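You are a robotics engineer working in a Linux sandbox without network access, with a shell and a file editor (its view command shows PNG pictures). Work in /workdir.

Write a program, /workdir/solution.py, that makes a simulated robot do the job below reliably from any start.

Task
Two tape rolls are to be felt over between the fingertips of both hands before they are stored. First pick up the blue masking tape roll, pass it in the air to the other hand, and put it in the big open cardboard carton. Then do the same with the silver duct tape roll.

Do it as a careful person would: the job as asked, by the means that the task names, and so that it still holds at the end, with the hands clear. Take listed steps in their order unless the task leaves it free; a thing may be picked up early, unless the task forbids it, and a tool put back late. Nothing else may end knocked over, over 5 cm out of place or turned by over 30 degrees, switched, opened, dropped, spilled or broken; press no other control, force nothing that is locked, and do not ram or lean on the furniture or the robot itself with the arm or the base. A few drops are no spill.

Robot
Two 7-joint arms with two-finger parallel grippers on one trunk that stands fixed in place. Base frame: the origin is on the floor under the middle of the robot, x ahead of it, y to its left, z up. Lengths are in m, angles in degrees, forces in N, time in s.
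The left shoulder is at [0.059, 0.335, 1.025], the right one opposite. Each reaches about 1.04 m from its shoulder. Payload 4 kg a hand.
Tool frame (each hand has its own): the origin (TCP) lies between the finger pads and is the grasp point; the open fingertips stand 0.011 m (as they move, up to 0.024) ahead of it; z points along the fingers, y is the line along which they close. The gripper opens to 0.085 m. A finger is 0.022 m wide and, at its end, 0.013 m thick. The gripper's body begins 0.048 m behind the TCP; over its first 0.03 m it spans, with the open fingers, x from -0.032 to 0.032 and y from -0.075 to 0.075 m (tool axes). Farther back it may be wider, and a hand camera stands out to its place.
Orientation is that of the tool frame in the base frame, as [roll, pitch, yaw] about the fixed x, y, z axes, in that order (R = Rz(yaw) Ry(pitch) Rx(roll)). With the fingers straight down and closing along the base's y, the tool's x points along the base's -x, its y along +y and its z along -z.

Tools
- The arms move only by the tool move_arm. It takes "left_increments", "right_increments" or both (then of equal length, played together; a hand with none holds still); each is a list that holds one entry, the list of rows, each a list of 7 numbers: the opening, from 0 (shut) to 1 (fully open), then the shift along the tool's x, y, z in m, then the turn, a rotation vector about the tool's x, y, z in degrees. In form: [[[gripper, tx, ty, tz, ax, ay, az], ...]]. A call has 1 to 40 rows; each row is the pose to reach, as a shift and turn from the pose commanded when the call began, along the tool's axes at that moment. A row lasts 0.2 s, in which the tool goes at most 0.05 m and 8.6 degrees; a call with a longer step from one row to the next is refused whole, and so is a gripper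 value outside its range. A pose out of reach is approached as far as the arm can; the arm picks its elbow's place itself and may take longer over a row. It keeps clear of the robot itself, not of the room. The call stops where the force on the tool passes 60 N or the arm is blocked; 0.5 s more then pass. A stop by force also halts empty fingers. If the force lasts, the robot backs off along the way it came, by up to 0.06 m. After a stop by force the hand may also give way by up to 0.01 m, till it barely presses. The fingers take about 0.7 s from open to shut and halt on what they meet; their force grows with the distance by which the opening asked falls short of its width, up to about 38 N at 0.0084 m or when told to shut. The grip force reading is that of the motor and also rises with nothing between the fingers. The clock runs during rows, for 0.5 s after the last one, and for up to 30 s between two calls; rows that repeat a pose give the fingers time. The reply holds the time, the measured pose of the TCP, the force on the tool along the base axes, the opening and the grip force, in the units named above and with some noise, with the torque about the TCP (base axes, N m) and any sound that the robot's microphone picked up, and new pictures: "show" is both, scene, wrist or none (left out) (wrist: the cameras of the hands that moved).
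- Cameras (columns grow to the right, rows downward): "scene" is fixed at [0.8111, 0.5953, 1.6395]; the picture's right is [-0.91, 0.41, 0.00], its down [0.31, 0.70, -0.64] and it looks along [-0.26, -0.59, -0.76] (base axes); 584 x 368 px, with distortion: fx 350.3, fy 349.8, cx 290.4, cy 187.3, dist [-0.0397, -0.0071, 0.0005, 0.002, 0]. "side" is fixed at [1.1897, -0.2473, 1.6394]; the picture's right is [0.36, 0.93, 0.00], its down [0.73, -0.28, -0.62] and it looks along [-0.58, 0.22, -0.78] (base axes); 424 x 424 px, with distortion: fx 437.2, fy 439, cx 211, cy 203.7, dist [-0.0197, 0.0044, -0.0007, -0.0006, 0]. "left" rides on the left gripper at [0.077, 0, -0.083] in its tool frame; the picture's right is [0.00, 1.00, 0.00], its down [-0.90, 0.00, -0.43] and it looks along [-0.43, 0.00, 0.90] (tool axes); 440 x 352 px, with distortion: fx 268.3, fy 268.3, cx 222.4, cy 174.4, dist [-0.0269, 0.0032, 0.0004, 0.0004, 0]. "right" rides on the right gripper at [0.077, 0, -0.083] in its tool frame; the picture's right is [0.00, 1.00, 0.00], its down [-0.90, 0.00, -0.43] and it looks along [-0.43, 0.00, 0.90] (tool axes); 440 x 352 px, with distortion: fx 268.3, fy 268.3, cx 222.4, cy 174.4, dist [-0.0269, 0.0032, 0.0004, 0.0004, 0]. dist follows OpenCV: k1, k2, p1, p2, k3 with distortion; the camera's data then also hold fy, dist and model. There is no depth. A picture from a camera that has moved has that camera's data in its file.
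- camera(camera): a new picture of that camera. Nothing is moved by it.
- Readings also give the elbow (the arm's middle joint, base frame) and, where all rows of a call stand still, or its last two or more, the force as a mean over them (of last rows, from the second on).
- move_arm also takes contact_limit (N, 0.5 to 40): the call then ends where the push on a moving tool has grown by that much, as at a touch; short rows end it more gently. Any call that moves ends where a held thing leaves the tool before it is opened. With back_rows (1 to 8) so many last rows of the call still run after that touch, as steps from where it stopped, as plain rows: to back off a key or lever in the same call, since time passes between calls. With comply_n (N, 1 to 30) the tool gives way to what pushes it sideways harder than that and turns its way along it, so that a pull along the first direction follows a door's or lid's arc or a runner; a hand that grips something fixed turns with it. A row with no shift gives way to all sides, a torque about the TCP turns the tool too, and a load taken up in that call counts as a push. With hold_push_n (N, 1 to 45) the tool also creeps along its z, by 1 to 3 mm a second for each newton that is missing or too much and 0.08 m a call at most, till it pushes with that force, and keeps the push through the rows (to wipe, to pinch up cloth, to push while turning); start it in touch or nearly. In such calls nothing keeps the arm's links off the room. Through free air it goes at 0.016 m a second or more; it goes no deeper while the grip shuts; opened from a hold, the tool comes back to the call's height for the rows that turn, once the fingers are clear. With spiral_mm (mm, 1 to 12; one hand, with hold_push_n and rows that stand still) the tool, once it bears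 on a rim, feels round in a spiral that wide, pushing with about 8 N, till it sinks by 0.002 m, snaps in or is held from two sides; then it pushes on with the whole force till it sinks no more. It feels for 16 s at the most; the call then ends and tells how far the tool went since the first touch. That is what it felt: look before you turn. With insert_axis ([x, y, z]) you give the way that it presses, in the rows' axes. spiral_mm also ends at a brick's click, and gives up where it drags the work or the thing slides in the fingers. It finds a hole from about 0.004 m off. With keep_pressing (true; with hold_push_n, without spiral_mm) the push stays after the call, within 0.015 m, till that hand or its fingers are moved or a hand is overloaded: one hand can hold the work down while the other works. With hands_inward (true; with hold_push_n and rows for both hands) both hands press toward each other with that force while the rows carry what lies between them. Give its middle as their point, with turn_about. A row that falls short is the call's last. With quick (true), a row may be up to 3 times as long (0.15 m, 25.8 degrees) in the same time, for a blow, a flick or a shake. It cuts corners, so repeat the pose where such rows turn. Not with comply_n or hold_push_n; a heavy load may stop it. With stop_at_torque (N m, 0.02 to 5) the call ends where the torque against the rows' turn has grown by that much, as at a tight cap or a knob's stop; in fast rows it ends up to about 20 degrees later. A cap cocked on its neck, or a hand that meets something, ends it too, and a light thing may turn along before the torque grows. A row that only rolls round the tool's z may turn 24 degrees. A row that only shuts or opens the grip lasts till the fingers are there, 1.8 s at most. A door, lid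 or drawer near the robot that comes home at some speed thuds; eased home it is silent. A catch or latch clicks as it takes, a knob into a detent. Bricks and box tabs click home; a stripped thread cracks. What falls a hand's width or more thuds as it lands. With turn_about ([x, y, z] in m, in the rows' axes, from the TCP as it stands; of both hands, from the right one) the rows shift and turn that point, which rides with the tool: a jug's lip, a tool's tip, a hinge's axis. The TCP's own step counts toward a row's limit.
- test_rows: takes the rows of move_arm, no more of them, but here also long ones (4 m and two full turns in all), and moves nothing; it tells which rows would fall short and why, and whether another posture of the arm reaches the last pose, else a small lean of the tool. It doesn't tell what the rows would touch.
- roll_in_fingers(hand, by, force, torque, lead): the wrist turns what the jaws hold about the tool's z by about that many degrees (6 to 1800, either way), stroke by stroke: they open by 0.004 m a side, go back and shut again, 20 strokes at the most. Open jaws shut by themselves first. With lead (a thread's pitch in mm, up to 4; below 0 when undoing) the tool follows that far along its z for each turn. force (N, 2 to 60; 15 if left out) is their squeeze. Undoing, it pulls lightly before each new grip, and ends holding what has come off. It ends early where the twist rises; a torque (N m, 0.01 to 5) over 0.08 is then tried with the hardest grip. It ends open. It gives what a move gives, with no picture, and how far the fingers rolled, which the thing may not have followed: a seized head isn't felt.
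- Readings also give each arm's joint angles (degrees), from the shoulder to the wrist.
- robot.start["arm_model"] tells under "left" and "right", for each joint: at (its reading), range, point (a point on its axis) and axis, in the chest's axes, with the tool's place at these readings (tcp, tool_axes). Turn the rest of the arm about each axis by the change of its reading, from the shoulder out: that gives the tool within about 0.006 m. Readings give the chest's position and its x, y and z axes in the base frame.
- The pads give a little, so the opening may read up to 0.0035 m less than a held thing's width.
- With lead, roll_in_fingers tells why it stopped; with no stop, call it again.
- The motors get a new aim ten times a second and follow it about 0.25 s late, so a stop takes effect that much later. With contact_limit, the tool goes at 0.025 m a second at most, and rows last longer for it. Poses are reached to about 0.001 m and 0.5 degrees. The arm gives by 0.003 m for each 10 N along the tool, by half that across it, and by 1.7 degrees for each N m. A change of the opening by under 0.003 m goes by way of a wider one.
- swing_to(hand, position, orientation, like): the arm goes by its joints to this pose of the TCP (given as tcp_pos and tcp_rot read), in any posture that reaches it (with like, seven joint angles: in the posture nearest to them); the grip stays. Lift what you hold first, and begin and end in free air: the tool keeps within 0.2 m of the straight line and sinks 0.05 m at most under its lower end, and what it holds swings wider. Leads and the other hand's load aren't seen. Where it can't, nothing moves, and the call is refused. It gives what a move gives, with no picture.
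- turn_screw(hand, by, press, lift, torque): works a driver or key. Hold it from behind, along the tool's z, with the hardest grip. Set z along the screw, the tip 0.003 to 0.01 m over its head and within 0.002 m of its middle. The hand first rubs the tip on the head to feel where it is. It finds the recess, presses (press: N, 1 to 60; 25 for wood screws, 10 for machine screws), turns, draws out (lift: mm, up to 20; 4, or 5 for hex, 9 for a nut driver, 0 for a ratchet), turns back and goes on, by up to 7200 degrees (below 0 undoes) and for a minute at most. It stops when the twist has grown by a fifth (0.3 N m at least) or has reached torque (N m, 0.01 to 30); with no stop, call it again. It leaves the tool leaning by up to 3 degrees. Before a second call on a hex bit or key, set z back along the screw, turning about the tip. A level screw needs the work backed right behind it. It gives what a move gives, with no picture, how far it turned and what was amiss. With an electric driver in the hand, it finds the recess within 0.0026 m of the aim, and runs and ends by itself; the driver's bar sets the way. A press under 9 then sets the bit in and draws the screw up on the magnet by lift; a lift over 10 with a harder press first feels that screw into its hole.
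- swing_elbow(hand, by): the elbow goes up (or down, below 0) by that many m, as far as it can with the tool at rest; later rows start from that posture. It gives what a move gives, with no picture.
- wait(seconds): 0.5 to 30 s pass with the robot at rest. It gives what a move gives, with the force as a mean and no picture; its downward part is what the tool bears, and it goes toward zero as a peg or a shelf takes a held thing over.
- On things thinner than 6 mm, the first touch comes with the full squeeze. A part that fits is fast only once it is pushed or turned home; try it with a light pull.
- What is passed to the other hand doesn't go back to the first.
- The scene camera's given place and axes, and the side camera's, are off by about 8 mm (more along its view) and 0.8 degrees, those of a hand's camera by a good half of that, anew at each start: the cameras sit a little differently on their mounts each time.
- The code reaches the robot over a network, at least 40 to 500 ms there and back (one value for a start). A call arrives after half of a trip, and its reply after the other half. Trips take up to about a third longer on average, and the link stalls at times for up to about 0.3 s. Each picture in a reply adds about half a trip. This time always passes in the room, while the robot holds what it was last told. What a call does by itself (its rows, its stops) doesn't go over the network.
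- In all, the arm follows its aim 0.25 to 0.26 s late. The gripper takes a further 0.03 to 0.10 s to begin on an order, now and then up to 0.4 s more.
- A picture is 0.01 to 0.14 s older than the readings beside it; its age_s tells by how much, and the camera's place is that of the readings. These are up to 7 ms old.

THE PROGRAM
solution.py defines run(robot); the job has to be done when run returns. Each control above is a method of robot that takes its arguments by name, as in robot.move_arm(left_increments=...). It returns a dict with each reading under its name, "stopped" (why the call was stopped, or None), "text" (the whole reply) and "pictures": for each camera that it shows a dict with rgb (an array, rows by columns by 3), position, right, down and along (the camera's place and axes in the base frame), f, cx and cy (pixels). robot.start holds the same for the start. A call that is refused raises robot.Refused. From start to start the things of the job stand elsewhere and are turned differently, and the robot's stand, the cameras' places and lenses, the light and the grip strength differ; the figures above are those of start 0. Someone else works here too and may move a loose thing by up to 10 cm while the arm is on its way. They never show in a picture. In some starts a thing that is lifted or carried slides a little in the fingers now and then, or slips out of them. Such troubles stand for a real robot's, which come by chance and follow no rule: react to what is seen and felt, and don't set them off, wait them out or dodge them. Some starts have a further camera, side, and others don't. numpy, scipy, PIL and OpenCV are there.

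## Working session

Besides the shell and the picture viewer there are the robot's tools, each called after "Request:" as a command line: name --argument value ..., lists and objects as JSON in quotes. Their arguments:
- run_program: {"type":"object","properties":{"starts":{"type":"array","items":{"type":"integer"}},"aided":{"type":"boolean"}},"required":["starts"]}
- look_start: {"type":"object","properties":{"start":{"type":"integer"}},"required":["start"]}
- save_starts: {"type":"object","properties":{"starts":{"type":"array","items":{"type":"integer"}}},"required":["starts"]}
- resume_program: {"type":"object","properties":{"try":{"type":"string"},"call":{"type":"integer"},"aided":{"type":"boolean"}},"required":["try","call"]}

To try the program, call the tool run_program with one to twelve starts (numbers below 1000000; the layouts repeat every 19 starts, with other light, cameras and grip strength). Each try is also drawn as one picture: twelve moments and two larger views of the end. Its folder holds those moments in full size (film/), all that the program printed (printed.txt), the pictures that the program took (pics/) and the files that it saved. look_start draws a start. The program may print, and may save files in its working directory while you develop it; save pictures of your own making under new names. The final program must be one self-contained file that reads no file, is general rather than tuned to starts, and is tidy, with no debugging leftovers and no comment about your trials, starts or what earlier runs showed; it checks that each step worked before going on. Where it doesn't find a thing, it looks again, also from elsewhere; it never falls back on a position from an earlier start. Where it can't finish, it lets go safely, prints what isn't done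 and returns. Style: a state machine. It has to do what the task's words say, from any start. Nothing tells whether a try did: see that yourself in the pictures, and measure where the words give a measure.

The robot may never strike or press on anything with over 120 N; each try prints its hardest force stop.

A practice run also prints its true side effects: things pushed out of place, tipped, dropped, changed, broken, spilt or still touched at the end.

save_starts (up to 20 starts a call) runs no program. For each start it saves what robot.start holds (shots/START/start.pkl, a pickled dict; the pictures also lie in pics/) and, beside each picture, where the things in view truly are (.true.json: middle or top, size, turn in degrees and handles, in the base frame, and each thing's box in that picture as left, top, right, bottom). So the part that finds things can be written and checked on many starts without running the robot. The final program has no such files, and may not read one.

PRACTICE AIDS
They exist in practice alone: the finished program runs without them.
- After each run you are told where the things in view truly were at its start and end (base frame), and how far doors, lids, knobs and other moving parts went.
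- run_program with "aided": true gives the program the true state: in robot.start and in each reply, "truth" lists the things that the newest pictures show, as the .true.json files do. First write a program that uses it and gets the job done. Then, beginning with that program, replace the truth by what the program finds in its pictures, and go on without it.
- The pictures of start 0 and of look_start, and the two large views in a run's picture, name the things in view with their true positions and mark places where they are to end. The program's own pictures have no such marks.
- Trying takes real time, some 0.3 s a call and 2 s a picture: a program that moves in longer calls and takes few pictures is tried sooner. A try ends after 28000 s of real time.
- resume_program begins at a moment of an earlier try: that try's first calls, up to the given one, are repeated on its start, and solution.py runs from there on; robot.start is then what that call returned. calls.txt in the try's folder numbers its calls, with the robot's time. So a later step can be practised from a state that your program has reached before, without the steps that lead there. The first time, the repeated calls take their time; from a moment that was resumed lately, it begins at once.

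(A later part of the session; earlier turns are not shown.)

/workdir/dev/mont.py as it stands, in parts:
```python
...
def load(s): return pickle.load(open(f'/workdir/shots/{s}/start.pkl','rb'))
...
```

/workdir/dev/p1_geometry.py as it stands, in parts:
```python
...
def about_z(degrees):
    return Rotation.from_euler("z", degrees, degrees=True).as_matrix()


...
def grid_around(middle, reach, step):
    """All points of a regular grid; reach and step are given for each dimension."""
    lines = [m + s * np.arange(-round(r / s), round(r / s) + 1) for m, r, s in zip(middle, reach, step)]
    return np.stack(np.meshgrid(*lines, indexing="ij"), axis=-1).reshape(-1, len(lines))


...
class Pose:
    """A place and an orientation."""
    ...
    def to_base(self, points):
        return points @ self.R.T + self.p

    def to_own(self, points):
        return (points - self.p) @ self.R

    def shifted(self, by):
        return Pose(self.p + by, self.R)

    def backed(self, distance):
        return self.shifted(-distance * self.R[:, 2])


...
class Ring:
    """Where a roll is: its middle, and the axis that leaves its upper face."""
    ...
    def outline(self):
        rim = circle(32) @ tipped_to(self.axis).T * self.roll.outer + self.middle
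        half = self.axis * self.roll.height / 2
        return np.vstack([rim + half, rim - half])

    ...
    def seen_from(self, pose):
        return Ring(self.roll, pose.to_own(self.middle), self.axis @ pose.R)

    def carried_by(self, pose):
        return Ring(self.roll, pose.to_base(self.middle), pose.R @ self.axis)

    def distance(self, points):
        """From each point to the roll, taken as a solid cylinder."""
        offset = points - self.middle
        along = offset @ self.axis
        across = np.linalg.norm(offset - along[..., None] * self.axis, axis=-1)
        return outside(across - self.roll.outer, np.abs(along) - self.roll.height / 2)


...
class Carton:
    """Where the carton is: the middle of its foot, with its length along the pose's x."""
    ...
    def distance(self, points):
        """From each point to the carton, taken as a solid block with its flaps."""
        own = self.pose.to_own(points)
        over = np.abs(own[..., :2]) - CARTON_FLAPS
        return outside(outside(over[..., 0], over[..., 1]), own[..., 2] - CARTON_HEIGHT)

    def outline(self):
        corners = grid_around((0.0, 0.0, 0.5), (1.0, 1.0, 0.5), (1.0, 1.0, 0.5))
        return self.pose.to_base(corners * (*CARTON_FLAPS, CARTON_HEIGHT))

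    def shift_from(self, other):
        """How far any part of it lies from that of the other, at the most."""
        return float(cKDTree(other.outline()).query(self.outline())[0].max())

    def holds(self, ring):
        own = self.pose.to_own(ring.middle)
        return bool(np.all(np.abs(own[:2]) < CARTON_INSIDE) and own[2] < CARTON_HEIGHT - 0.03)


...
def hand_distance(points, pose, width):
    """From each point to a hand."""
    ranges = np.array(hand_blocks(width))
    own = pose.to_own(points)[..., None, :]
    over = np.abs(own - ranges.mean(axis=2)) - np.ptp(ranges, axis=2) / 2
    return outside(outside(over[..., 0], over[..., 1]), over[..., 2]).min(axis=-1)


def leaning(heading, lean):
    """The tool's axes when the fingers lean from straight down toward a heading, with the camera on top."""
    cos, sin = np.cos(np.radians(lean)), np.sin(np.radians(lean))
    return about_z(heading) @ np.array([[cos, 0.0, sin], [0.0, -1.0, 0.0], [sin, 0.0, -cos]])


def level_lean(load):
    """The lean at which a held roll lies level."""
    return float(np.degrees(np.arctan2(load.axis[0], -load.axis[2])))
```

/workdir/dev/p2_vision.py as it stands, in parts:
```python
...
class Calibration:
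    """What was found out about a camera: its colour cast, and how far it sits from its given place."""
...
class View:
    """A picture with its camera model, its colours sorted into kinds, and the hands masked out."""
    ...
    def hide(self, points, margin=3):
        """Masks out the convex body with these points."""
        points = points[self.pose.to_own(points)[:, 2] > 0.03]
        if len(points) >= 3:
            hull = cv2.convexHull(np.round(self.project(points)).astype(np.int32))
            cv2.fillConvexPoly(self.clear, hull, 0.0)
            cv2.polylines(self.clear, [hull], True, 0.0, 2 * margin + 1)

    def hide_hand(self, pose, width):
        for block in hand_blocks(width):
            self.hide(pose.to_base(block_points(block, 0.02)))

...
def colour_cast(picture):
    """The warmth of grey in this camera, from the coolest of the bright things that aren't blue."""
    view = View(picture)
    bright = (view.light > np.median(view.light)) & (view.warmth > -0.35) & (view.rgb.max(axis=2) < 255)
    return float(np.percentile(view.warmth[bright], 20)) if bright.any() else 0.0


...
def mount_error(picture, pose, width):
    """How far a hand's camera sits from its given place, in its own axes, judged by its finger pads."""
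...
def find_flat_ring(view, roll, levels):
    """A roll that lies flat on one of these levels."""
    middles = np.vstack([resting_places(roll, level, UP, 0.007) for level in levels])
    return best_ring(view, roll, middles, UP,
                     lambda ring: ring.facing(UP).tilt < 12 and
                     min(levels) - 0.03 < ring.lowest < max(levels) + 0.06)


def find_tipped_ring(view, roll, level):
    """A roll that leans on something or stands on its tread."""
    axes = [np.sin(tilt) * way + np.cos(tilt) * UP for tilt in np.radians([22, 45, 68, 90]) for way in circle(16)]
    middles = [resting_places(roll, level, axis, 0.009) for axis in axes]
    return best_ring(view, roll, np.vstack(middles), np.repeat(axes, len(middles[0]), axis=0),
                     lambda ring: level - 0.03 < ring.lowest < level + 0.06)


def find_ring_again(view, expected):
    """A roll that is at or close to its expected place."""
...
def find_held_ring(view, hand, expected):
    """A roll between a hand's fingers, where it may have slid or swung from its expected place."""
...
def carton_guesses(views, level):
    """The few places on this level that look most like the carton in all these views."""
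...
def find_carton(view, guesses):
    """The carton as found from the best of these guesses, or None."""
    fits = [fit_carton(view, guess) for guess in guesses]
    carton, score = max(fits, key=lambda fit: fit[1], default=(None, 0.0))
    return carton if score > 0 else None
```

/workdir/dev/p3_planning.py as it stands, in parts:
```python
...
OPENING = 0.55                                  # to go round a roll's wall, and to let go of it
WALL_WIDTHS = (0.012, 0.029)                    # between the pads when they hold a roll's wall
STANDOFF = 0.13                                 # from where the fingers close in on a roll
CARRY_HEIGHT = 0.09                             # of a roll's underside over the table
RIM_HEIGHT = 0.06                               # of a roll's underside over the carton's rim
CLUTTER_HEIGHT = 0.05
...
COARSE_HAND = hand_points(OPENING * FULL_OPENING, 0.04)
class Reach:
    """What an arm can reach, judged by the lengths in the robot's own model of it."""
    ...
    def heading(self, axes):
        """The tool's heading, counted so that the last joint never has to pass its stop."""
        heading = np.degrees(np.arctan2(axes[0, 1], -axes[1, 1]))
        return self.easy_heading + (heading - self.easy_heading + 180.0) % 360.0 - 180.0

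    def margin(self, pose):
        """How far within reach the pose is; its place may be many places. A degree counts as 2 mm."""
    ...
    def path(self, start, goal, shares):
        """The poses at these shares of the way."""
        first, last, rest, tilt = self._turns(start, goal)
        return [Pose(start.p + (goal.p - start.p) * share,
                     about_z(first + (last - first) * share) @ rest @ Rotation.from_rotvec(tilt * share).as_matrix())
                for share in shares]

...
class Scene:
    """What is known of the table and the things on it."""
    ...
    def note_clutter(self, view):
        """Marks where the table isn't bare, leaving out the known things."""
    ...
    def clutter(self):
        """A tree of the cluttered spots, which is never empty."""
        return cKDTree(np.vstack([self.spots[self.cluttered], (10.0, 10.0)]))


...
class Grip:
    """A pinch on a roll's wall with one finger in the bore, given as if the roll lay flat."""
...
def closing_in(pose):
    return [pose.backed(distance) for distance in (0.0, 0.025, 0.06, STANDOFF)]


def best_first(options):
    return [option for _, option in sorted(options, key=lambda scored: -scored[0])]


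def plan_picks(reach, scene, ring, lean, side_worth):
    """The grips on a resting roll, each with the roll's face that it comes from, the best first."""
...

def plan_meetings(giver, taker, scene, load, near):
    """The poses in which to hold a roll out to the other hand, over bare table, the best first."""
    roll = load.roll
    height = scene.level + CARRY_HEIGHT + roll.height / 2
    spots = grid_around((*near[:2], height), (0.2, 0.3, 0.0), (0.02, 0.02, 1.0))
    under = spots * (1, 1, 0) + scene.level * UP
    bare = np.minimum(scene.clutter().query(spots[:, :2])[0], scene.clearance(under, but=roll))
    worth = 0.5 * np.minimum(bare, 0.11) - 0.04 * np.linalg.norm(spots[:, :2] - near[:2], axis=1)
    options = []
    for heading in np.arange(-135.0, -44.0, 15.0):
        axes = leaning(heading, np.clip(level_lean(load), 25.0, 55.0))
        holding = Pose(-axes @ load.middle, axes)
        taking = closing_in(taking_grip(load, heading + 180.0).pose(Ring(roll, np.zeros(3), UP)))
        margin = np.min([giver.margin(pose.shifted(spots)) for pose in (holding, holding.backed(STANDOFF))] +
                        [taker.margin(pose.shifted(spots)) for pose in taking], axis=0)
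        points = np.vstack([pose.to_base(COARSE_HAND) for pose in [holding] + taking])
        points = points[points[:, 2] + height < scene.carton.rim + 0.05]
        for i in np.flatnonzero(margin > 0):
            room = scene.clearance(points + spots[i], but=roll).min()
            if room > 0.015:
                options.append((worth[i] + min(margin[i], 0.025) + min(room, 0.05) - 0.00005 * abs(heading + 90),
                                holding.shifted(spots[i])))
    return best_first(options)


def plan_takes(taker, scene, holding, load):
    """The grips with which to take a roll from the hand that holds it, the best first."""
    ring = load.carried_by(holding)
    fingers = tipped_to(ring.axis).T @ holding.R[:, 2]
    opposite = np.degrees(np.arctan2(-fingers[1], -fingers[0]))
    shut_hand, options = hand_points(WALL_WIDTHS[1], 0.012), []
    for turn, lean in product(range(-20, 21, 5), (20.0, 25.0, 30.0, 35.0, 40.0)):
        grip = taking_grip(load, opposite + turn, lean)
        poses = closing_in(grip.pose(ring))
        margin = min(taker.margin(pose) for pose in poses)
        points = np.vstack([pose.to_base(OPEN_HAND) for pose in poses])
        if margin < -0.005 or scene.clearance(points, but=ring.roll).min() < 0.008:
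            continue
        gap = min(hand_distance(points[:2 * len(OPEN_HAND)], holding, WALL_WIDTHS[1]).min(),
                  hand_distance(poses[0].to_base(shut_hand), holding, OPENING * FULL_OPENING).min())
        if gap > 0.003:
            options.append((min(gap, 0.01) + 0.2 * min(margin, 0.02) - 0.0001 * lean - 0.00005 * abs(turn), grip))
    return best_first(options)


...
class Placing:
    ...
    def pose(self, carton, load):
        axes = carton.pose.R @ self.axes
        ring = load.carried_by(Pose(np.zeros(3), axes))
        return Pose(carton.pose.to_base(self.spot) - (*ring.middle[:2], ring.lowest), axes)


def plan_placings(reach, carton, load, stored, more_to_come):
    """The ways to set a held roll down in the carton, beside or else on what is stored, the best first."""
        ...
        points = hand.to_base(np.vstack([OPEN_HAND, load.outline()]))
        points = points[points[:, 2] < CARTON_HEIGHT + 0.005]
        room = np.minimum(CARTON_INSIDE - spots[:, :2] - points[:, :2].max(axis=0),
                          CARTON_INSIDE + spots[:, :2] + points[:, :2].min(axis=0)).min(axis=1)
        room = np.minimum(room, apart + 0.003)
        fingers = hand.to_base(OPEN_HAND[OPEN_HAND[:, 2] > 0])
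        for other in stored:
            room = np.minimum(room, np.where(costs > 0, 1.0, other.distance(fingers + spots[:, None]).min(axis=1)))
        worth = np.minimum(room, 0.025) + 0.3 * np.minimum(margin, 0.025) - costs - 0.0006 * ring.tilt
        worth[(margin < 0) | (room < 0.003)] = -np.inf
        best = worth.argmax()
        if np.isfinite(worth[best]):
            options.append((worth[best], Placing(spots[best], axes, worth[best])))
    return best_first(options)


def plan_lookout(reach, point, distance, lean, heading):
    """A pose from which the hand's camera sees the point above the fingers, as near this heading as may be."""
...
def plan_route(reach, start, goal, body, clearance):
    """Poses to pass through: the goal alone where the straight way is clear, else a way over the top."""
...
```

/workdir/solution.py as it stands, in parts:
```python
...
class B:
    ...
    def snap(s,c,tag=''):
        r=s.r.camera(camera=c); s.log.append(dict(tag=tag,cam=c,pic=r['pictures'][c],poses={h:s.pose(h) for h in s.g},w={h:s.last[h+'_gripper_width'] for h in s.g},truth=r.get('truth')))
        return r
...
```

```bash
cd /workdir && cat > dev/p4_body.py <<'E'


# -------------------------------------------------------------------- the robot

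ELBOW_UP = [0.0, 15.0, -10.0, 90.0, 0.0, 50.0, 30.0]      # joint angles of the usual posture
TOUCH = 4.5                                               # N


class Setback(Exception):
    """A step didn't go as planned."""


class Arm:
    """An arm with its hand: where it is, what it holds, and its moves."""

    def __init__(self, body, name):
        self.body, self.name = body, name
        self.reach = Reach(body.robot.start, name)
        self.opening = 1.0
        self.load = None                        # the held roll, in the tool frame
        self.way_out = None                     # the pose in free air from which it entered a tight place

    def _reading(self, what):
        return self.body.readings[f"{self.name}_{what}"]

    @property
    def pose(self):
        return Pose(np.array(self._reading("tcp_pos"), float),
                    Rotation.from_euler("xyz", self._reading("tcp_rot"), degrees=True).as_matrix())

    @property
    def width(self):
        return float(self._reading("gripper_width"))

    @property
    def has_usual_posture(self):
        joints = self._reading("joint angles")
        return abs(joints[0]) < 90 and joints[1] > -10

    def _rows(self, poses):
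        here = self.pose
        rows = [[self.opening, *here.to_own(pose.p), *Rotation.from_matrix(here.R.T @ pose.R).as_rotvec(degrees=True)]
                for pose in poses]
        return {f"{self.name}_increments": [np.array(rows, float).tolist()]}

    def can_reach(self, goals):
        """Whether the robot itself finds these poses in reach, one after the other."""
        poses = []
        for start, goal in zip([self.pose] + goals, goals):
            count = int(self.reach.turn(start, goal) // 40) + 1
            poses += self.reach.path(start, goal, np.arange(1, count + 1) / count)
        return "every row is in reach" in self.body.robot.test_rows(**self._rows(poses))["text"].lower()

    def _go(self, goal, step, eased, **options):
        """Runs the rows to a pose, in as many calls as it takes. Tells why it was stopped, if it was."""
        start = self.pose
        steps = max(np.linalg.norm(goal.p - start.p) / step, self.reach.turn(start, goal) / min(7.0, 250 * step), 1.0)
        legs = int(np.ceil(steps / 22))
        for end in self.reach.path(start, goal, np.arange(1, legs + 1) / legs):
            count = int(np.ceil(steps / legs * (1.5 if eased else 1.0))) + 1
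            shares = np.arange(1, count + 1) / count
            poses = self.reach.path(self.pose, end, shares ** 2 * (3 - 2 * shares) if eased else shares)
            stopped = self.body.call("move_arm", **self._rows(poses), **options)
            if stopped:
                return stopped
        return None

    def _check_arrival(self, goal, stopped, tolerance):
        if stopped:
            raise Setback(f"the {self.name} arm was stopped: {stopped}")
        if np.linalg.norm(goal.p - self.pose.p) > tolerance or self.reach.turn(self.pose, goal) > 600 * tolerance:
            raise Setback(f"the {self.name} arm fell short of its aim")

    def move(self, goal, tolerance=0.02):
        """Goes straight through free air."""
        self._check_arrival(goal, self._go(goal, 0.028 if self.load else 0.04, True), tolerance)

    def creep(self, goal):
        """Goes straight and slowly, and stops at any touch."""
        self._check_arrival(goal, self._go(goal, 0.008, False, contact_limit=TOUCH), 0.006)

    def touch_down(self, depth):
        """Sinks very slowly, by this much at the most. Tells whether it met something."""
        return self._go(self.pose.shifted(-depth * UP), 0.0015, False, contact_limit=TOUCH) is not None

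    def swing(self, goal):
        """Goes to a pose by its joints, into the usual posture."""
        self.body.call("swing_to", hand=self.name, position=goal.p.tolist(), like=ELBOW_UP,
                       orientation=Rotation.from_matrix(goal.R).as_euler("xyz", degrees=True).tolist())

    def set_fingers(self, opening):
        self.opening = opening
        self.body.call("move_arm", **{f"{self.name}_increments": [[[opening] + [0.0] * 6] * 4]})

    def grasp(self, ring):
        self.set_fingers(0.0)
        if not WALL_WIDTHS[0] < self.width < WALL_WIDTHS[1]:
            raise Setback(f"the {self.name} fingers didn't close on the roll's wall")
        self.load = ring.seen_from(self.pose)

    def let_go(self):
        self.load = None
        self.set_fingers(OPENING)

    def back_out(self):
        """Leaves a tight place by the way it came."""
        if self.way_out is not None:
            self.move(self.way_out, tolerance=0.05)
            self.way_out = None


class Body:
    """The robot: its newest readings, its arms and its cameras."""

    def __init__(self, robot):
        self.robot, self.readings = robot, robot.start
        self.left, self.right = Arm(self, "left"), Arm(self, "right")
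        self.arms = (self.left, self.right)
        pictures = robot.start["pictures"]
        self.fixed_cameras = [name for name in pictures if name not in ("left", "right")]
        self.calibrations = {name: Calibration(colour_cast(picture)) for name, picture in pictures.items()}

    def other(self, arm):
        return self.right if arm is self.left else self.left

    def call(self, tool, **arguments):
        """Calls one of the robot's tools and checks the grips. Tells why it was stopped, if it was."""
        self.readings = getattr(self.robot, tool)(**arguments)
        for arm in self.arms:
            if arm.load and arm.width < WALL_WIDTHS[0] / 2:
                arm.load = None
                raise Setback(f"the roll slipped out of the {arm.name} hand")
        return self.readings["stopped"]

    def calibrate(self, arm, picture):
        """Finds where a hand's camera truly sits. Tells whether that worked."""
        error = mount_error(picture, arm.pose, arm.width)
        if error is not None:
            self.calibrations[arm.name] = Calibration(self.calibrations[arm.name].cast, error)
        return error is not None

    def picture(self, camera):
        return self.robot.camera(camera=camera)["pictures"][camera]

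    def look(self, camera):
        view = View(self.picture(camera), self.calibrations[camera])
        for arm in self.arms:
            view.hide_hand(arm.pose, arm.width)
        return view

    def look_from_outside(self):
        return [self.look(camera) for camera in self.fixed_cameras]
E
cat > dev/p5_job.py <<'E'


# ---------------------------------------------------------------------- the job

class State(Enum):
    PREPARE = auto()        # calibrate the cameras and raise both hands over the table
    SURVEY = auto()         # find the table's level, the rolls and the carton
    FIND_ROLL = auto()      # find the roll whose turn it is
    PICK = auto()           # pinch its wall and lift it
    PRESENT = auto()        # hold it out in the air with the left hand
    TAKE = auto()           # pinch its other side with the right hand
    HAND_OFF = auto()       # let go of it with the left hand
    CARRY = auto()          # bring it over its place in the carton
    LOWER = auto()          # set it down there and let go
    VERIFY = auto()         # see that it lies in the carton
    RECOVER = auto()        # after a setback: back out, and go on by what the hands hold
    PUT_BACK = auto()       # lay a held roll on the table
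    FINISH = auto()         # clear the hands and report
    DONE = auto()


class Job:
    """The state machine. Each state is the method of its name, and gives the next state."""

    SETBACKS_PER_ROLL = 12
    TABLE_LEVELS = np.arange(0.6, 0.9, 0.02)

    def __init__(self, robot):
        self.body = Body(robot)
        self.left, self.right = self.body.arms
        self.scene = Scene()
        self.to_do = [MASKING_TAPE, DUCT_TAPE]
        self.passed = False                     # the roll whose turn it is has been in the right hand alone
        self.setbacks = 0
        self.failed_takes = 0
        self.giving_up = False
        self.placing = None

    def run(self):
        state = State.PREPARE
        while state is not State.DONE:
            try:
                state = getattr(self, state.name.lower())()
            except (Setback, self.body.robot.Refused) as setback:
                print(f"{state.name}: {setback}")
                self.setbacks += 1
                self.giving_up |= self.setbacks > self.SETBACKS_PER_ROLL
                state = State.RECOVER if self.setbacks <= self.SETBACKS_PER_ROLL + 3 else State.DONE
        self.report()

    def report(self):
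        for roll in self.to_do:
            passed = self.passed and roll is self.roll
            print(f"Not done: the {roll.name} " + ("was passed but isn't known to be in the carton." if passed else
                                                   "is neither passed nor in the carton."))
        if not self.to_do:
            print("Done: both rolls were passed from hand to hand and lie in the carton.")

    @property
    def roll(self):
        return self.to_do[0]

    @property
    def picker(self):
        """A roll that was passed doesn't go back to the first hand."""
        return self.right if self.passed else self.left

    # ---- moving about

    def travel(self, arm, goal):
        """Takes a hand to a pose, clear of the table, the known things and the other hand."""
        other = self.body.other(arm)
        floor = (self.scene.level or max(self.TABLE_LEVELS)) + CLUTTER_HEIGHT

        def clearance(points):
            gaps = [self.scene.clearance(points), points[:, 2] - floor, hand_distance(points, other.pose, other.width)]
            if other.load:
                gaps.append(other.load.carried_by(other.pose).distance(points))
            return np.min(gaps, axis=0)

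        body = np.vstack([COARSE_HAND, arm.load.outline()]) if arm.load else COARSE_HAND
        route = plan_route(arm.reach, arm.pose, goal, body, clearance)
        if route is None:
            raise Setback(f"there is no clear way for the {arm.name} hand")
        for pose in route:
            if np.linalg.norm(pose.p - arm.pose.p) > 0.003 or arm.reach.turn(arm.pose, pose) > 2:
                arm.move(pose, tolerance=0.02 if pose is goal else 0.06)

    def rest(self, arm):
        self.travel(arm, arm.reach.rest())

    def first_in_reach(self, arm, options, poses_of, what):
        """The first of these plans whose poses the robot confirms to be in reach."""
        for option in options[:8]:
            if arm.can_reach(poses_of(option)):
                return option
        raise Setback(f"the {arm.name} hand has no way to {what}")

    def look_at(self, arm, point, distance=0.42, lean=20.0, turn=0.0):
        """The hand camera's view of a point, from the shoulder's side or turned from there; None if out of reach."""
        way = point - arm.reach.shoulder
        goal = plan_lookout(arm.reach, point, distance, lean, np.degrees(np.arctan2(way[1], way[0])) + turn)
        if goal is None:
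            return None
        if self.scene.carton:
            goal = goal.shifted(max(self.scene.carton.rim + 0.1 - goal.p[2], 0.0) * UP)
        self.travel(arm, goal)
        return self.body.look(arm.name)

    def search_spots(self, level):
        """Points from over which the whole area gets seen."""
        return grid_around((*WORK_MIDDLE, level), (0.0, 0.5, 0.0), (1.0, 0.25, 1.0))

    # ---- finding things

    def spot_ring(self, view):
        return (find_flat_ring(view, self.roll, [self.scene.level]) or
                find_tipped_ring(view, self.roll, self.scene.level))

    def ring_views(self, arm):
        """Views in which to seek the roll: where it was last, where the fixed cameras show it, everywhere."""
        last = self.scene.rings.get(self.roll)
        if last:
            yield self.look_at(arm, last.middle)
        self.rest(arm)
        for hint in filter(None, map(self.spot_ring, self.body.look_from_outside())):
            for lean, turn in ((20.0, 0.0), (45.0, 0.0), (45.0, 55.0), (45.0, -55.0)):
                yield self.look_at(arm, hint.middle, lean=lean, turn=turn)
        for turn, spot in product((30.0, -30.0), self.search_spots(self.scene.level)):
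            if abs(spot[1] - arm.reach.shoulder[1]) < 0.6:
                yield self.look_at(arm, spot, distance=0.5, lean=30.0, turn=turn)

    def locate_ring(self, arm):
        """Finds the roll with this hand's camera and notes it, with the clutter around it."""
        for view in filter(None, self.ring_views(arm)):
            ring = self.spot_ring(view)
            if ring:
                self.scene.rings[self.roll] = ring
                self.scene.note_clutter(view)
                return ring
        self.scene.rings.pop(self.roll, None)
        self.setbacks += self.SETBACKS_PER_ROLL // 3
        raise Setback(f"the {self.roll.name} is nowhere to be seen")

    def note_carton(self, carton):
        """Notes where the carton is, the same way round as before, and takes what it holds along."""
        old = self.scene.carton
        if old:
            if carton.pose.R[:, 0] @ old.pose.R[:, 0] < 0:
                carton = Carton(Pose(carton.pose.p, about_z(180.0) @ carton.pose.R))
            for roll, ring in self.scene.rings.items():
                if old.holds(ring):
                    self.scene.rings[roll] = ring.seen_from(old.pose).carried_by(carton.pose)
        self.scene.carton = carton

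    def locate_carton(self):
        """Finds the carton roughly with the fixed cameras, then closely with that of the right hand."""
        level, arm = self.scene.level, self.right
        outside_views = self.body.look_from_outside()
        hints = [guess.pose.p for guess in carton_guesses(outside_views, level)[:1]]
        spots = [spot for spot in self.search_spots(level) if spot[1] < 0.1]
        for foot, turn in [*product(hints, (0.0, 45.0, -45.0)), *product(spots, (0.0,))]:
            view = self.look_at(arm, foot + CARTON_HEIGHT * UP, distance=0.38, turn=turn)
            if view:
                self.hide_load(arm, view)
                carton = find_carton(view, carton_guesses([view, *outside_views], level))
                if carton:
                    self.note_carton(carton)
                    return view
        self.setbacks += self.SETBACKS_PER_ROLL // 3
        raise Setback("the carton is nowhere to be seen")

    def carton_is_in_place(self, view):
        carton = find_carton(view, [self.scene.carton])
        if carton is None or carton.shift_from(self.scene.carton) > 0.012:
            return False
        self.note_carton(carton)
        return True

    def check_load(self, arm):
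        """Looks how the roll sits in the hand. Gives the view, with the roll masked out."""
        view = self.body.look(arm.name)
        ring = find_held_ring(view, arm.pose, arm.load.carried_by(arm.pose))
        if ring:
            arm.load = ring.seen_from(arm.pose)
        else:
            self.body.call("wait", seconds=0.5)
        self.hide_load(arm, view)
        return view

    @staticmethod
    def hide_load(arm, view):
        if arm.load:
            view.hide(arm.load.carried_by(arm.pose).outline(), margin=6)

    # ---- gripping and setting down

    def close_in(self, arm, ring, grip, tolerances):
        """Brings the open fingers round the roll's wall, looking before each step, and shuts them."""
        arm.opening = OPENING
        self.travel(arm, grip.pose(ring).backed(STANDOFF))
        arm.way_out = arm.pose
        for standoff, tolerance in zip((0.055, 0.0, None), tolerances):
            seen = find_ring_again(self.body.look(arm.name), ring)
            if seen is None or np.linalg.norm(seen.middle - ring.middle) > tolerance:
                raise Setback(f"the {self.roll.name} isn't where it was")
            ring = seen if seen.tilt > 4 else Ring(seen.roll, seen.middle, UP)
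            if standoff is not None:
                arm.creep(grip.pose(ring).backed(standoff))
        arm.grasp(ring)

    def set_down(self, arm, goal):
        """Lowers the held roll till it is borne, lets go, and draws the hand out."""
        arm.creep(goal.shifted(0.007 * UP))
        if not arm.touch_down(0.025):
            raise Setback("the roll met nothing to stand on")
        self.scene.rings[self.roll] = Ring(self.roll, arm.load.carried_by(arm.pose).middle, UP)
        arm.let_go()
        arm.back_out()

    def stored(self):
        return [ring for roll, ring in self.scene.rings.items() if roll not in self.to_do]

    def placings(self, load):
        return plan_placings(self.right.reach, self.scene.carton, load, self.stored(), len(self.to_do) > 1)

    def side_worth(self):
        """For each side on which the roll may sit in the hand, how well it can then be set into the carton."""
        flat, worth = Ring(self.roll, np.zeros(3), UP), {}
        for side in (1, -1):
            placings = self.placings(flat.seen_from(Grip(0.0, 30.0, side, 0.024).pose(flat)))
            worth[side] = placings[0].worth if placings else -0.05
        return worth

    def over_rim(self, goal, load, height):
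        return goal.shifted((self.scene.carton.rim + height - load.carried_by(goal).lowest) * UP)

    # ---- the states

    def prepare(self):
        calibrated = {arm: self.body.calibrate(arm, self.body.robot.start["pictures"][arm.name])
                      for arm in self.body.arms}
        for arm in self.body.arms:
            if not arm.has_usual_posture:
                arm.swing(arm.reach.rest())
            self.rest(arm)
            if not calibrated[arm]:
                self.body.calibrate(arm, self.body.picture(arm.name))
        return State.SURVEY

    def survey(self):
        def views():
            for camera in ("left", "right", *self.body.fixed_cameras):
                yield self.body.look(camera)
            for spot in self.search_spots(np.mean(self.TABLE_LEVELS)):
                arm = self.left if spot[1] >= 0 else self.right
                yield self.look_at(arm, spot, distance=0.5)
                self.rest(arm)

        for view in filter(None, views()):
            for roll in self.to_do:
                ring = self.scene.rings.get(roll) or find_flat_ring(view, roll, self.TABLE_LEVELS)
                if ring:
                    self.scene.rings[roll] = ring
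                    self.scene.level = self.scene.level or ring.middle[2] - roll.height / 2
            if len(self.scene.rings) == len(self.to_do):
                break
        if self.scene.level is None:
            self.setbacks += self.SETBACKS_PER_ROLL // 3
            raise Setback("no roll is to be seen")
        self.scene.note_clutter(self.locate_carton())
        self.rest(self.right)
        self.scene.note_clutter(self.body.look("left"))
        return State.FIND_ROLL

    def find_roll(self):
        self.locate_ring(self.picker)
        return State.PICK

    def pick(self):
        arm = self.picker
        picks = plan_picks(arm.reach, self.scene, self.scene.rings[self.roll],
                           30.0 if self.passed else 35.0, self.side_worth())
        grip, ring = self.first_in_reach(arm, picks, lambda pick: closing_in(pick[0].pose(pick[1]))[::-1],
                                         "grip the roll")
        self.close_in(arm, ring, grip, (0.025, 0.012, 0.007))
        del self.scene.rings[self.roll]
        arm.way_out = arm.pose.shifted(CARRY_HEIGHT * UP)
        arm.back_out()
        return State.CARRY if self.passed else State.PRESENT

    def present(self):
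        arm = self.left
        self.check_load(arm)
        meetings = plan_meetings(arm.reach, self.right.reach, self.scene, arm.load, arm.load.carried_by(arm.pose).middle)
        self.travel(arm, self.first_in_reach(arm, meetings, lambda pose: [pose], "hold the roll out"))
        self.check_load(arm)
        return State.TAKE

    def take(self):
        self.failed_takes += 1
        ring = self.left.load.carried_by(self.left.pose)
        grip = self.first_in_reach(self.right, plan_takes(self.right.reach, self.scene, self.left.pose, self.left.load),
                                   lambda grip: closing_in(grip.pose(ring))[::-1], "take the roll")
        self.close_in(self.right, ring, grip, (0.012, 0.007, 0.006))
        self.failed_takes = 0
        return State.HAND_OFF

    def hand_off(self):
        self.right.way_out = None
        self.left.way_out = self.left.pose.backed(STANDOFF)
        self.left.let_go()
        self.passed = True
        self.left.back_out()
        self.rest(self.left)
        return State.CARRY

    def carry(self):
        arm = self.right
        self.check_load(arm)

        def poses(placing):
            goal = placing.pose(self.scene.carton, arm.load)
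            return [self.over_rim(goal, arm.load, RIM_HEIGHT), goal]

        self.placing = self.first_in_reach(arm, self.placings(arm.load), poses, "set the roll into the carton")
        self.travel(arm, poses(self.placing)[0])
        return State.LOWER

    def lower(self):
        arm, planned = self.right, self.right.load
        arm.way_out = arm.pose
        for height in (0.015, None):
            view = self.check_load(arm)
            if not self.carton_is_in_place(view):
                arm.back_out()
                self.locate_carton()
                raise Setback("the carton wasn't seen where it had been")
            if np.linalg.norm(arm.load.outline() - planned.outline(), axis=1).max() > 0.006:
                raise Setback("the roll has shifted in the fingers")
            goal = self.placing.pose(self.scene.carton, arm.load)
            if height is not None:
                arm.creep(self.over_rim(goal, arm.load, height))
        arm.way_out = self.over_rim(goal, arm.load, RIM_HEIGHT)
        self.set_down(arm, goal)
        return State.VERIFY

    def verify(self):
        ring = self.locate_ring(self.right)
        if not self.carton_is_in_place(self.body.look("right")):
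            self.locate_carton()
        if not self.scene.carton.holds(ring):
            return State.PICK
        print(f"The {self.roll.name} was passed and lies in the carton.")
        self.to_do.pop(0)
        self.passed, self.setbacks = False, 0
        self.rest(self.right)
        return State.FIND_ROLL if self.to_do else State.FINISH

    def recover(self):
        self.body.call("wait", seconds=1.0)
        if self.left.load and self.right.load:
            return State.HAND_OFF
        for arm in (self.right, self.left):
            if not arm.load and arm.opening < OPENING:
                arm.let_go()
            arm.back_out()
        self.passed |= self.right.load is not None
        holder = next((arm for arm in self.body.arms if arm.load), None)
        if holder and (self.giving_up or self.failed_takes >= 3):
            return State.PUT_BACK
        if self.giving_up or not self.to_do:
            return State.FINISH
        if self.scene.carton is None:
            return State.PREPARE
        self.rest(self.body.other(holder or self.picker))
        if holder:
            return State.CARRY if self.passed else State.PRESENT
        return State.VERIFY if self.passed else State.FIND_ROLL

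    def put_back(self):
        arm = self.right if self.right.load else self.left
        self.failed_takes = 0
        self.rest(self.body.other(arm))
        self.check_load(arm)
        goal = self.first_in_reach(arm, plan_put_backs(arm.reach, self.scene, arm.load, arm.pose),
                                   lambda pose: [pose.shifted(CARRY_HEIGHT * UP), pose], "lay the roll down")
        self.travel(arm, goal.shifted(CARRY_HEIGHT * UP))
        arm.way_out = arm.pose
        self.set_down(arm, goal)
        return State.FINISH if self.giving_up else State.FIND_ROLL

    def finish(self):
        for arm in self.body.arms:
            self.rest(arm)
        return State.DONE


def run(robot):
    Job(robot).run()
E
python - <<'E'
s=open('/workdir/dev/p3_planning.py').read()
s=s.replace('''def plan_meetings(giver, taker, scene, load, near):
    """The poses in which to hold a roll out to the other hand, over bare table, the best first."""
    roll = load.roll
    height = scene.level + CARRY_HEIGHT + roll.height / 2
    spots = grid_around((*near[:2], height), (0.2, 0.3, 0.0), (0.02, 0.02, 1.0))
    under = spots * (1, 1, 0) + scene.level * UP
    bare = np.minimum(scene.clutter().query(spots[:, :2])[0], scene.clearance(under, but=roll))
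    worth = 0.5 * np.minimum(bare, 0.11) - 0.04 * np.linalg.norm(spots[:, :2] - near[:2], axis=1)
    options = []
''','''def bare_spots(scene, near):
    """Spots on the table around this point, and their worth: the barer and the nearer, the better."""
    spots = grid_around((*near[:2], scene.level), (0.2, 0.4, 0.0), (0.02, 0.02, 1.0))
    bare = np.minimum(scene.clutter().query(spots[:, :2])[0], scene.clearance(spots))
    return spots, 0.5 * np.minimum(bare, 0.11) - 0.04 * np.linalg.norm(spots[:, :2] - near[:2], axis=1)


def plan_put_backs(reach, scene, load, hand):
    """The poses in which to lay a held roll on the table, the best first."""
    spots, worth = bare_spots(scene, load.carried_by(hand).middle)
    options = []
    for turn in (0.0, -40.0, 40.0):
        pose = over_origin(load, leaning(reach.easy_heading + turn, np.clip(level_lean(load), 0.0, 55.0)))
        for i in np.flatnonzero(reach.margin(pose.shifted(spots)) > 0.02):
            if scene.clearance(pose.to_base(COARSE_HAND) + spots[i]).min() > 0.03:
                options.append((worth[i], pose.shifted(spots[i])))
    return best_first(options)


def plan_meetings(giver, taker, scene, load, near):
    """The poses in which to hold a roll out to the other hand, over bare table, the best first."""
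    roll = load.roll
    height = scene.level + CARRY_HEIGHT + roll.height / 2
    spots, worth = bare_spots(scene, near)
    spots[:, 2] = height
    options = []
''')
s=s.replace("scene.clearance(points + spots[i], but=roll).min()","scene.clearance(points + spots[i]).min()")
s=s.replace("scene.clearance(points, but=ring.roll).min() < 0.008","scene.clearance(points).min() < 0.008")
s=s.replace('''def best_first(''','''def over_origin(load, axes):
    """The hand's pose, with these axes, in which the held roll stands on the origin."""
    ring = load.carried_by(Pose(np.zeros(3), axes))
    return Pose(-np.array([*ring.middle[:2], ring.lowest]), axes)


def best_first(''')
s=s.replace('''        axes = carton.pose.R @ self.axes
        ring = load.carried_by(Pose(np.zeros(3), axes))
        return Pose(carton.pose.to_base(self.spot) - (*ring.middle[:2], ring.lowest), axes)
''','''        return over_origin(load, carton.pose.R @ self.axes).shifted(carton.pose.to_base(self.spot))
''')
s=s.replace('''        ring = load.carried_by(Pose(np.zeros(3), axes))
        hand = Pose(-np.array([*ring.middle[:2], ring.lowest]), axes)
''','''        hand = over_origin(load, axes)
''').replace("0.0006 * ring.tilt","0.0006 * load.carried_by(hand).tilt")
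open('/workdir/dev/p3_planning.py','w').write(s)
E
cat > dev/tail.py <<'E'


_t0 = {}
def _trace(cls, name):
    f = getattr(cls, name)
    def g(self, *a, **k):
        b = self.body
        with open('log.txt', 'a') as o:
            print(f"t={b.readings['time']:.1f} == {name} L={b.left.pose.p.round(3)} w={b.left.width:.4f} R={b.right.pose.p.round(3)} w={b.right.width:.4f}",
                  'loads', [None if not x.load else (x.load.middle.round(4), round(level_lean(x.load), 1)) for x in b.arms],
                  'rings', {r.name[:4]: (g.middle.round(4), round(g.tilt)) for r, g in self.scene.rings.items()},
                  'carton', self.scene.carton and (self.scene.carton.pose.p.round(4), round(float(np.degrees(np.arctan2(self.scene.carton.pose.R[1, 0], self.scene.carton.pose.R[0, 0]))), 1)), file=o)
        return f(self, *a, **k)
    setattr(cls, name, g)
for _s in State:
    if _s is not State.DONE: _trace(Job, _s.name.lower())
_call = Body.call
def _logged(self, tool, **a):
    try: return _call(self, tool, **a)
    finally:
        r = self.readings; h = 'left' if 'left_increments' in a or a.get('hand') == 'left' else 'right'
        with open('log.txt', 'a') as o:
            print(f"   t={r['time']:.1f} {tool[:4]} {h} {r[h+'_tcp_pos']} w={r[h+'_gripper_width']} F={r[h+'_wrist_force']} j={[round(x) for x in r[h+'_joint angles']]} {'G' if 'contact_limit' in a else ''} {r['stopped'] or ''}", file=o)
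Body.call = _logged
_reach = Arm.can_reach
def _tested(self, goals):
    ok = _reach(self, goals)
    if not ok:
        with open('log.txt', 'a') as o: print('   OUT OF REACH', self.name, [(g.p.round(3), round(self.reach.heading(g.R)), round(float(self.reach.margin(g)), 3)) for g in goals], file=o)
    return ok
Arm.can_reach = _tested
E
cat > dev/build.sh <<'E'
#!/bin/bash
cd /workdir; cat dev/p[0-9]_*.py > solution.py; [ "$1" = dev ] && cat dev/tail.py >> solution.py; python -c "import ast;ast.parse(open('solution.py').read())" && wc -l solution.py
E
chmod +x dev/build.sh; dev/build.sh dev; python -m pyflakes solution.py 2>&1 | head
```

```text
1466 solution.py
python3.13: No module named pyflakes
```

Request:
run_program --starts '[0,5]'

```text
start 0: the program ran to its end; ended at 378 s after 223 calls; force stops 0; side effects: none; picture: runs/007_start0/film.png
truly, at the start (base frame, m): masking tape middle [0.627, 0.144, 0.722], turned 86.0 degrees; carton top [0.664, -0.269, 0.716], turned 83.0 degrees; duct tape middle [0.673, 0.316, 0.734], turned 76.0 degrees; open cardboard box middle [0.667, -0.267, 0.785], turned 83.0 degrees
truly, at the end (base frame, m): masking tape middle [0.645, -0.206, 0.728], turned 32.0 degrees; carton top [0.664, -0.269, 0.716], turned 83.0 degrees; duct tape middle [0.612, 0.272, 0.734], turned -24.0 degrees; open cardboard box middle [0.667, -0.267, 0.785], turned 83.0 degrees
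truly, parts that move: left side wall front tab turns from 0 (shut) to 60 (open) degrees: -0 at the start, -0 to -0 on the way, -0 at the end; left side wall rear tab turns from 0 (shut) to 60 (open) degrees: -0 at the start, -0 to -0 on the way, -0 at the end; left front corner flap tab turns from 0 (shut) to 60 (open) degrees: -0 at the start, -0 to -0 on the way, 0 at the end; left side wall turns from 0 (shut) to 90 (open) degrees: 2.2 at the start, 2.2 to 2.2 on the way, 2.2 at the end; left front corner flap turns from 0 (shut) to 90 (open) degrees: 1.1 at the start, 1.1 to 1.1 on the way, 1.1 at the end; left front corner flap turns from 0 (shut) to 90 (open) degrees: 3.6 at the start, 3.6 to 3.6 on the way, 3.6 at the end; left side wall front tab turns from 0 (shut) to 60 (open) degrees: -0 at the start, -0 to -0 on the way, -0 at the end; left front corner flap tab turns from 0 (shut) to 60 (open) degrees: -0 at the start, -0 to -0 on the way, -0 at the end
TAKE: the blue masking tape roll isn't where it was
TAKE: the blue masking tape roll isn't where it was
TAKE: the blue masking tape roll isn't where it was
TAKE: the blue masking tape roll isn't where it was
LOWER: the carton wasn't seen where it had been
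LOWER: the carton wasn't seen where it had been
The blue masking tape roll was passed and lies in the carton.
CARRY: there is no clear way for the right hand
CARRY: there is no clear way for the right hand
CARRY: there is no clear way for the right hand
CARRY: there is no clear way for the right hand
CARRY: there is no clear way for the right hand
CARRY: there is no clear way for the right hand
CARRY: there is no clear way for the right hand
CARRY: there is no clear way for the right hand
CARRY: there is no clear way for the right hand
CARRY: there is no clear way for the right hand
CARRY: there is no clear way for the right hand
CARRY: there is no clear way for the right hand
CARRY: there is no clear way for the right hand
Not done: the silver duct tape roll was passed but isn't known to be in the carton.

start 5: the program ran to its end; ended at 468 s after 256 calls; force stops 0; side effects: none; picture: runs/007_start5/film.png
truly, at the start (base frame, m): masking tape middle [0.618, 0.064, 0.722], turned 144.0 degrees; carton top [0.598, -0.182, 0.716], turned -172.0 degrees; duct tape middle [0.686, 0.366, 0.734], turned -68.0 degrees; open cardboard box middle [0.596, -0.18, 0.785], turned -172.0 degrees
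truly, at the end (base frame, m): masking tape middle [0.632, 0.117, 0.722], turned -175.0 degrees; carton top [0.598, -0.182, 0.716], turned -172.0 degrees; duct tape middle [0.686, 0.366, 0.734], turned -68.0 degrees; open cardboard box middle [0.596, -0.18, 0.785], turned -172.0 degrees
truly, parts that move: left front corner flap tab turns from 0 (shut) to 60 (open) degrees: -0 at the start, -0 to -0 on the way, -0 at the end; left front corner flap turns from 0 (shut) to 90 (open) degrees: 3.6 at the start, 3.6 to 3.6 on the way, 3.6 at the end; left front corner flap turns from 0 (shut) to 90 (open) degrees: 1.1 at the start, 1.1 to 1.1 on the way, 1.1 at the end; left side wall front tab turns from 0 (shut) to 60 (open) degrees: -0 at the start, -0 to -0 on the way, -0 at the end; left side wall front tab turns from 0 (shut) to 60 (open) degrees: -0 at the start, -0 to -0 on the way, -0 at the end; left side wall turns from 0 (shut) to 90 (open) degrees: 2.2 at the start, 2.2 to 2.5 on the way, 2.2 at the end; left side wall rear tab turns from 0 (shut) to 60 (open) degrees: -0 at the start, -0 to -0 on the way, -0 at the end; front wall turns from 0 (shut) to 90 (open) degrees: 0 at the start, 0 to 0 on the way, 0 at the end
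PICK: the blue masking tape roll isn't where it was
TAKE: the blue masking tape roll isn't where it was
TAKE: the blue masking tape roll isn't where it was
TAKE: the blue masking tape roll isn't where it was
TAKE: the blue masking tape roll isn't where it was
TAKE: the blue masking tape roll isn't where it was
TAKE: the blue masking tape roll isn't where it was
PICK: the roll slipped out of the left hand
TAKE: the blue masking tape roll isn't where it was
TAKE: the blue masking tape roll isn't where it was
TAKE: the blue masking tape roll isn't where it was
TAKE: the blue masking tape roll isn't where it was
TAKE: the blue masking tape roll isn't where it was
Not done: the blue masking tape roll is neither passed nor in the carton.
Not done: the silver duct tape roll is neither passed nor in the carton.
```

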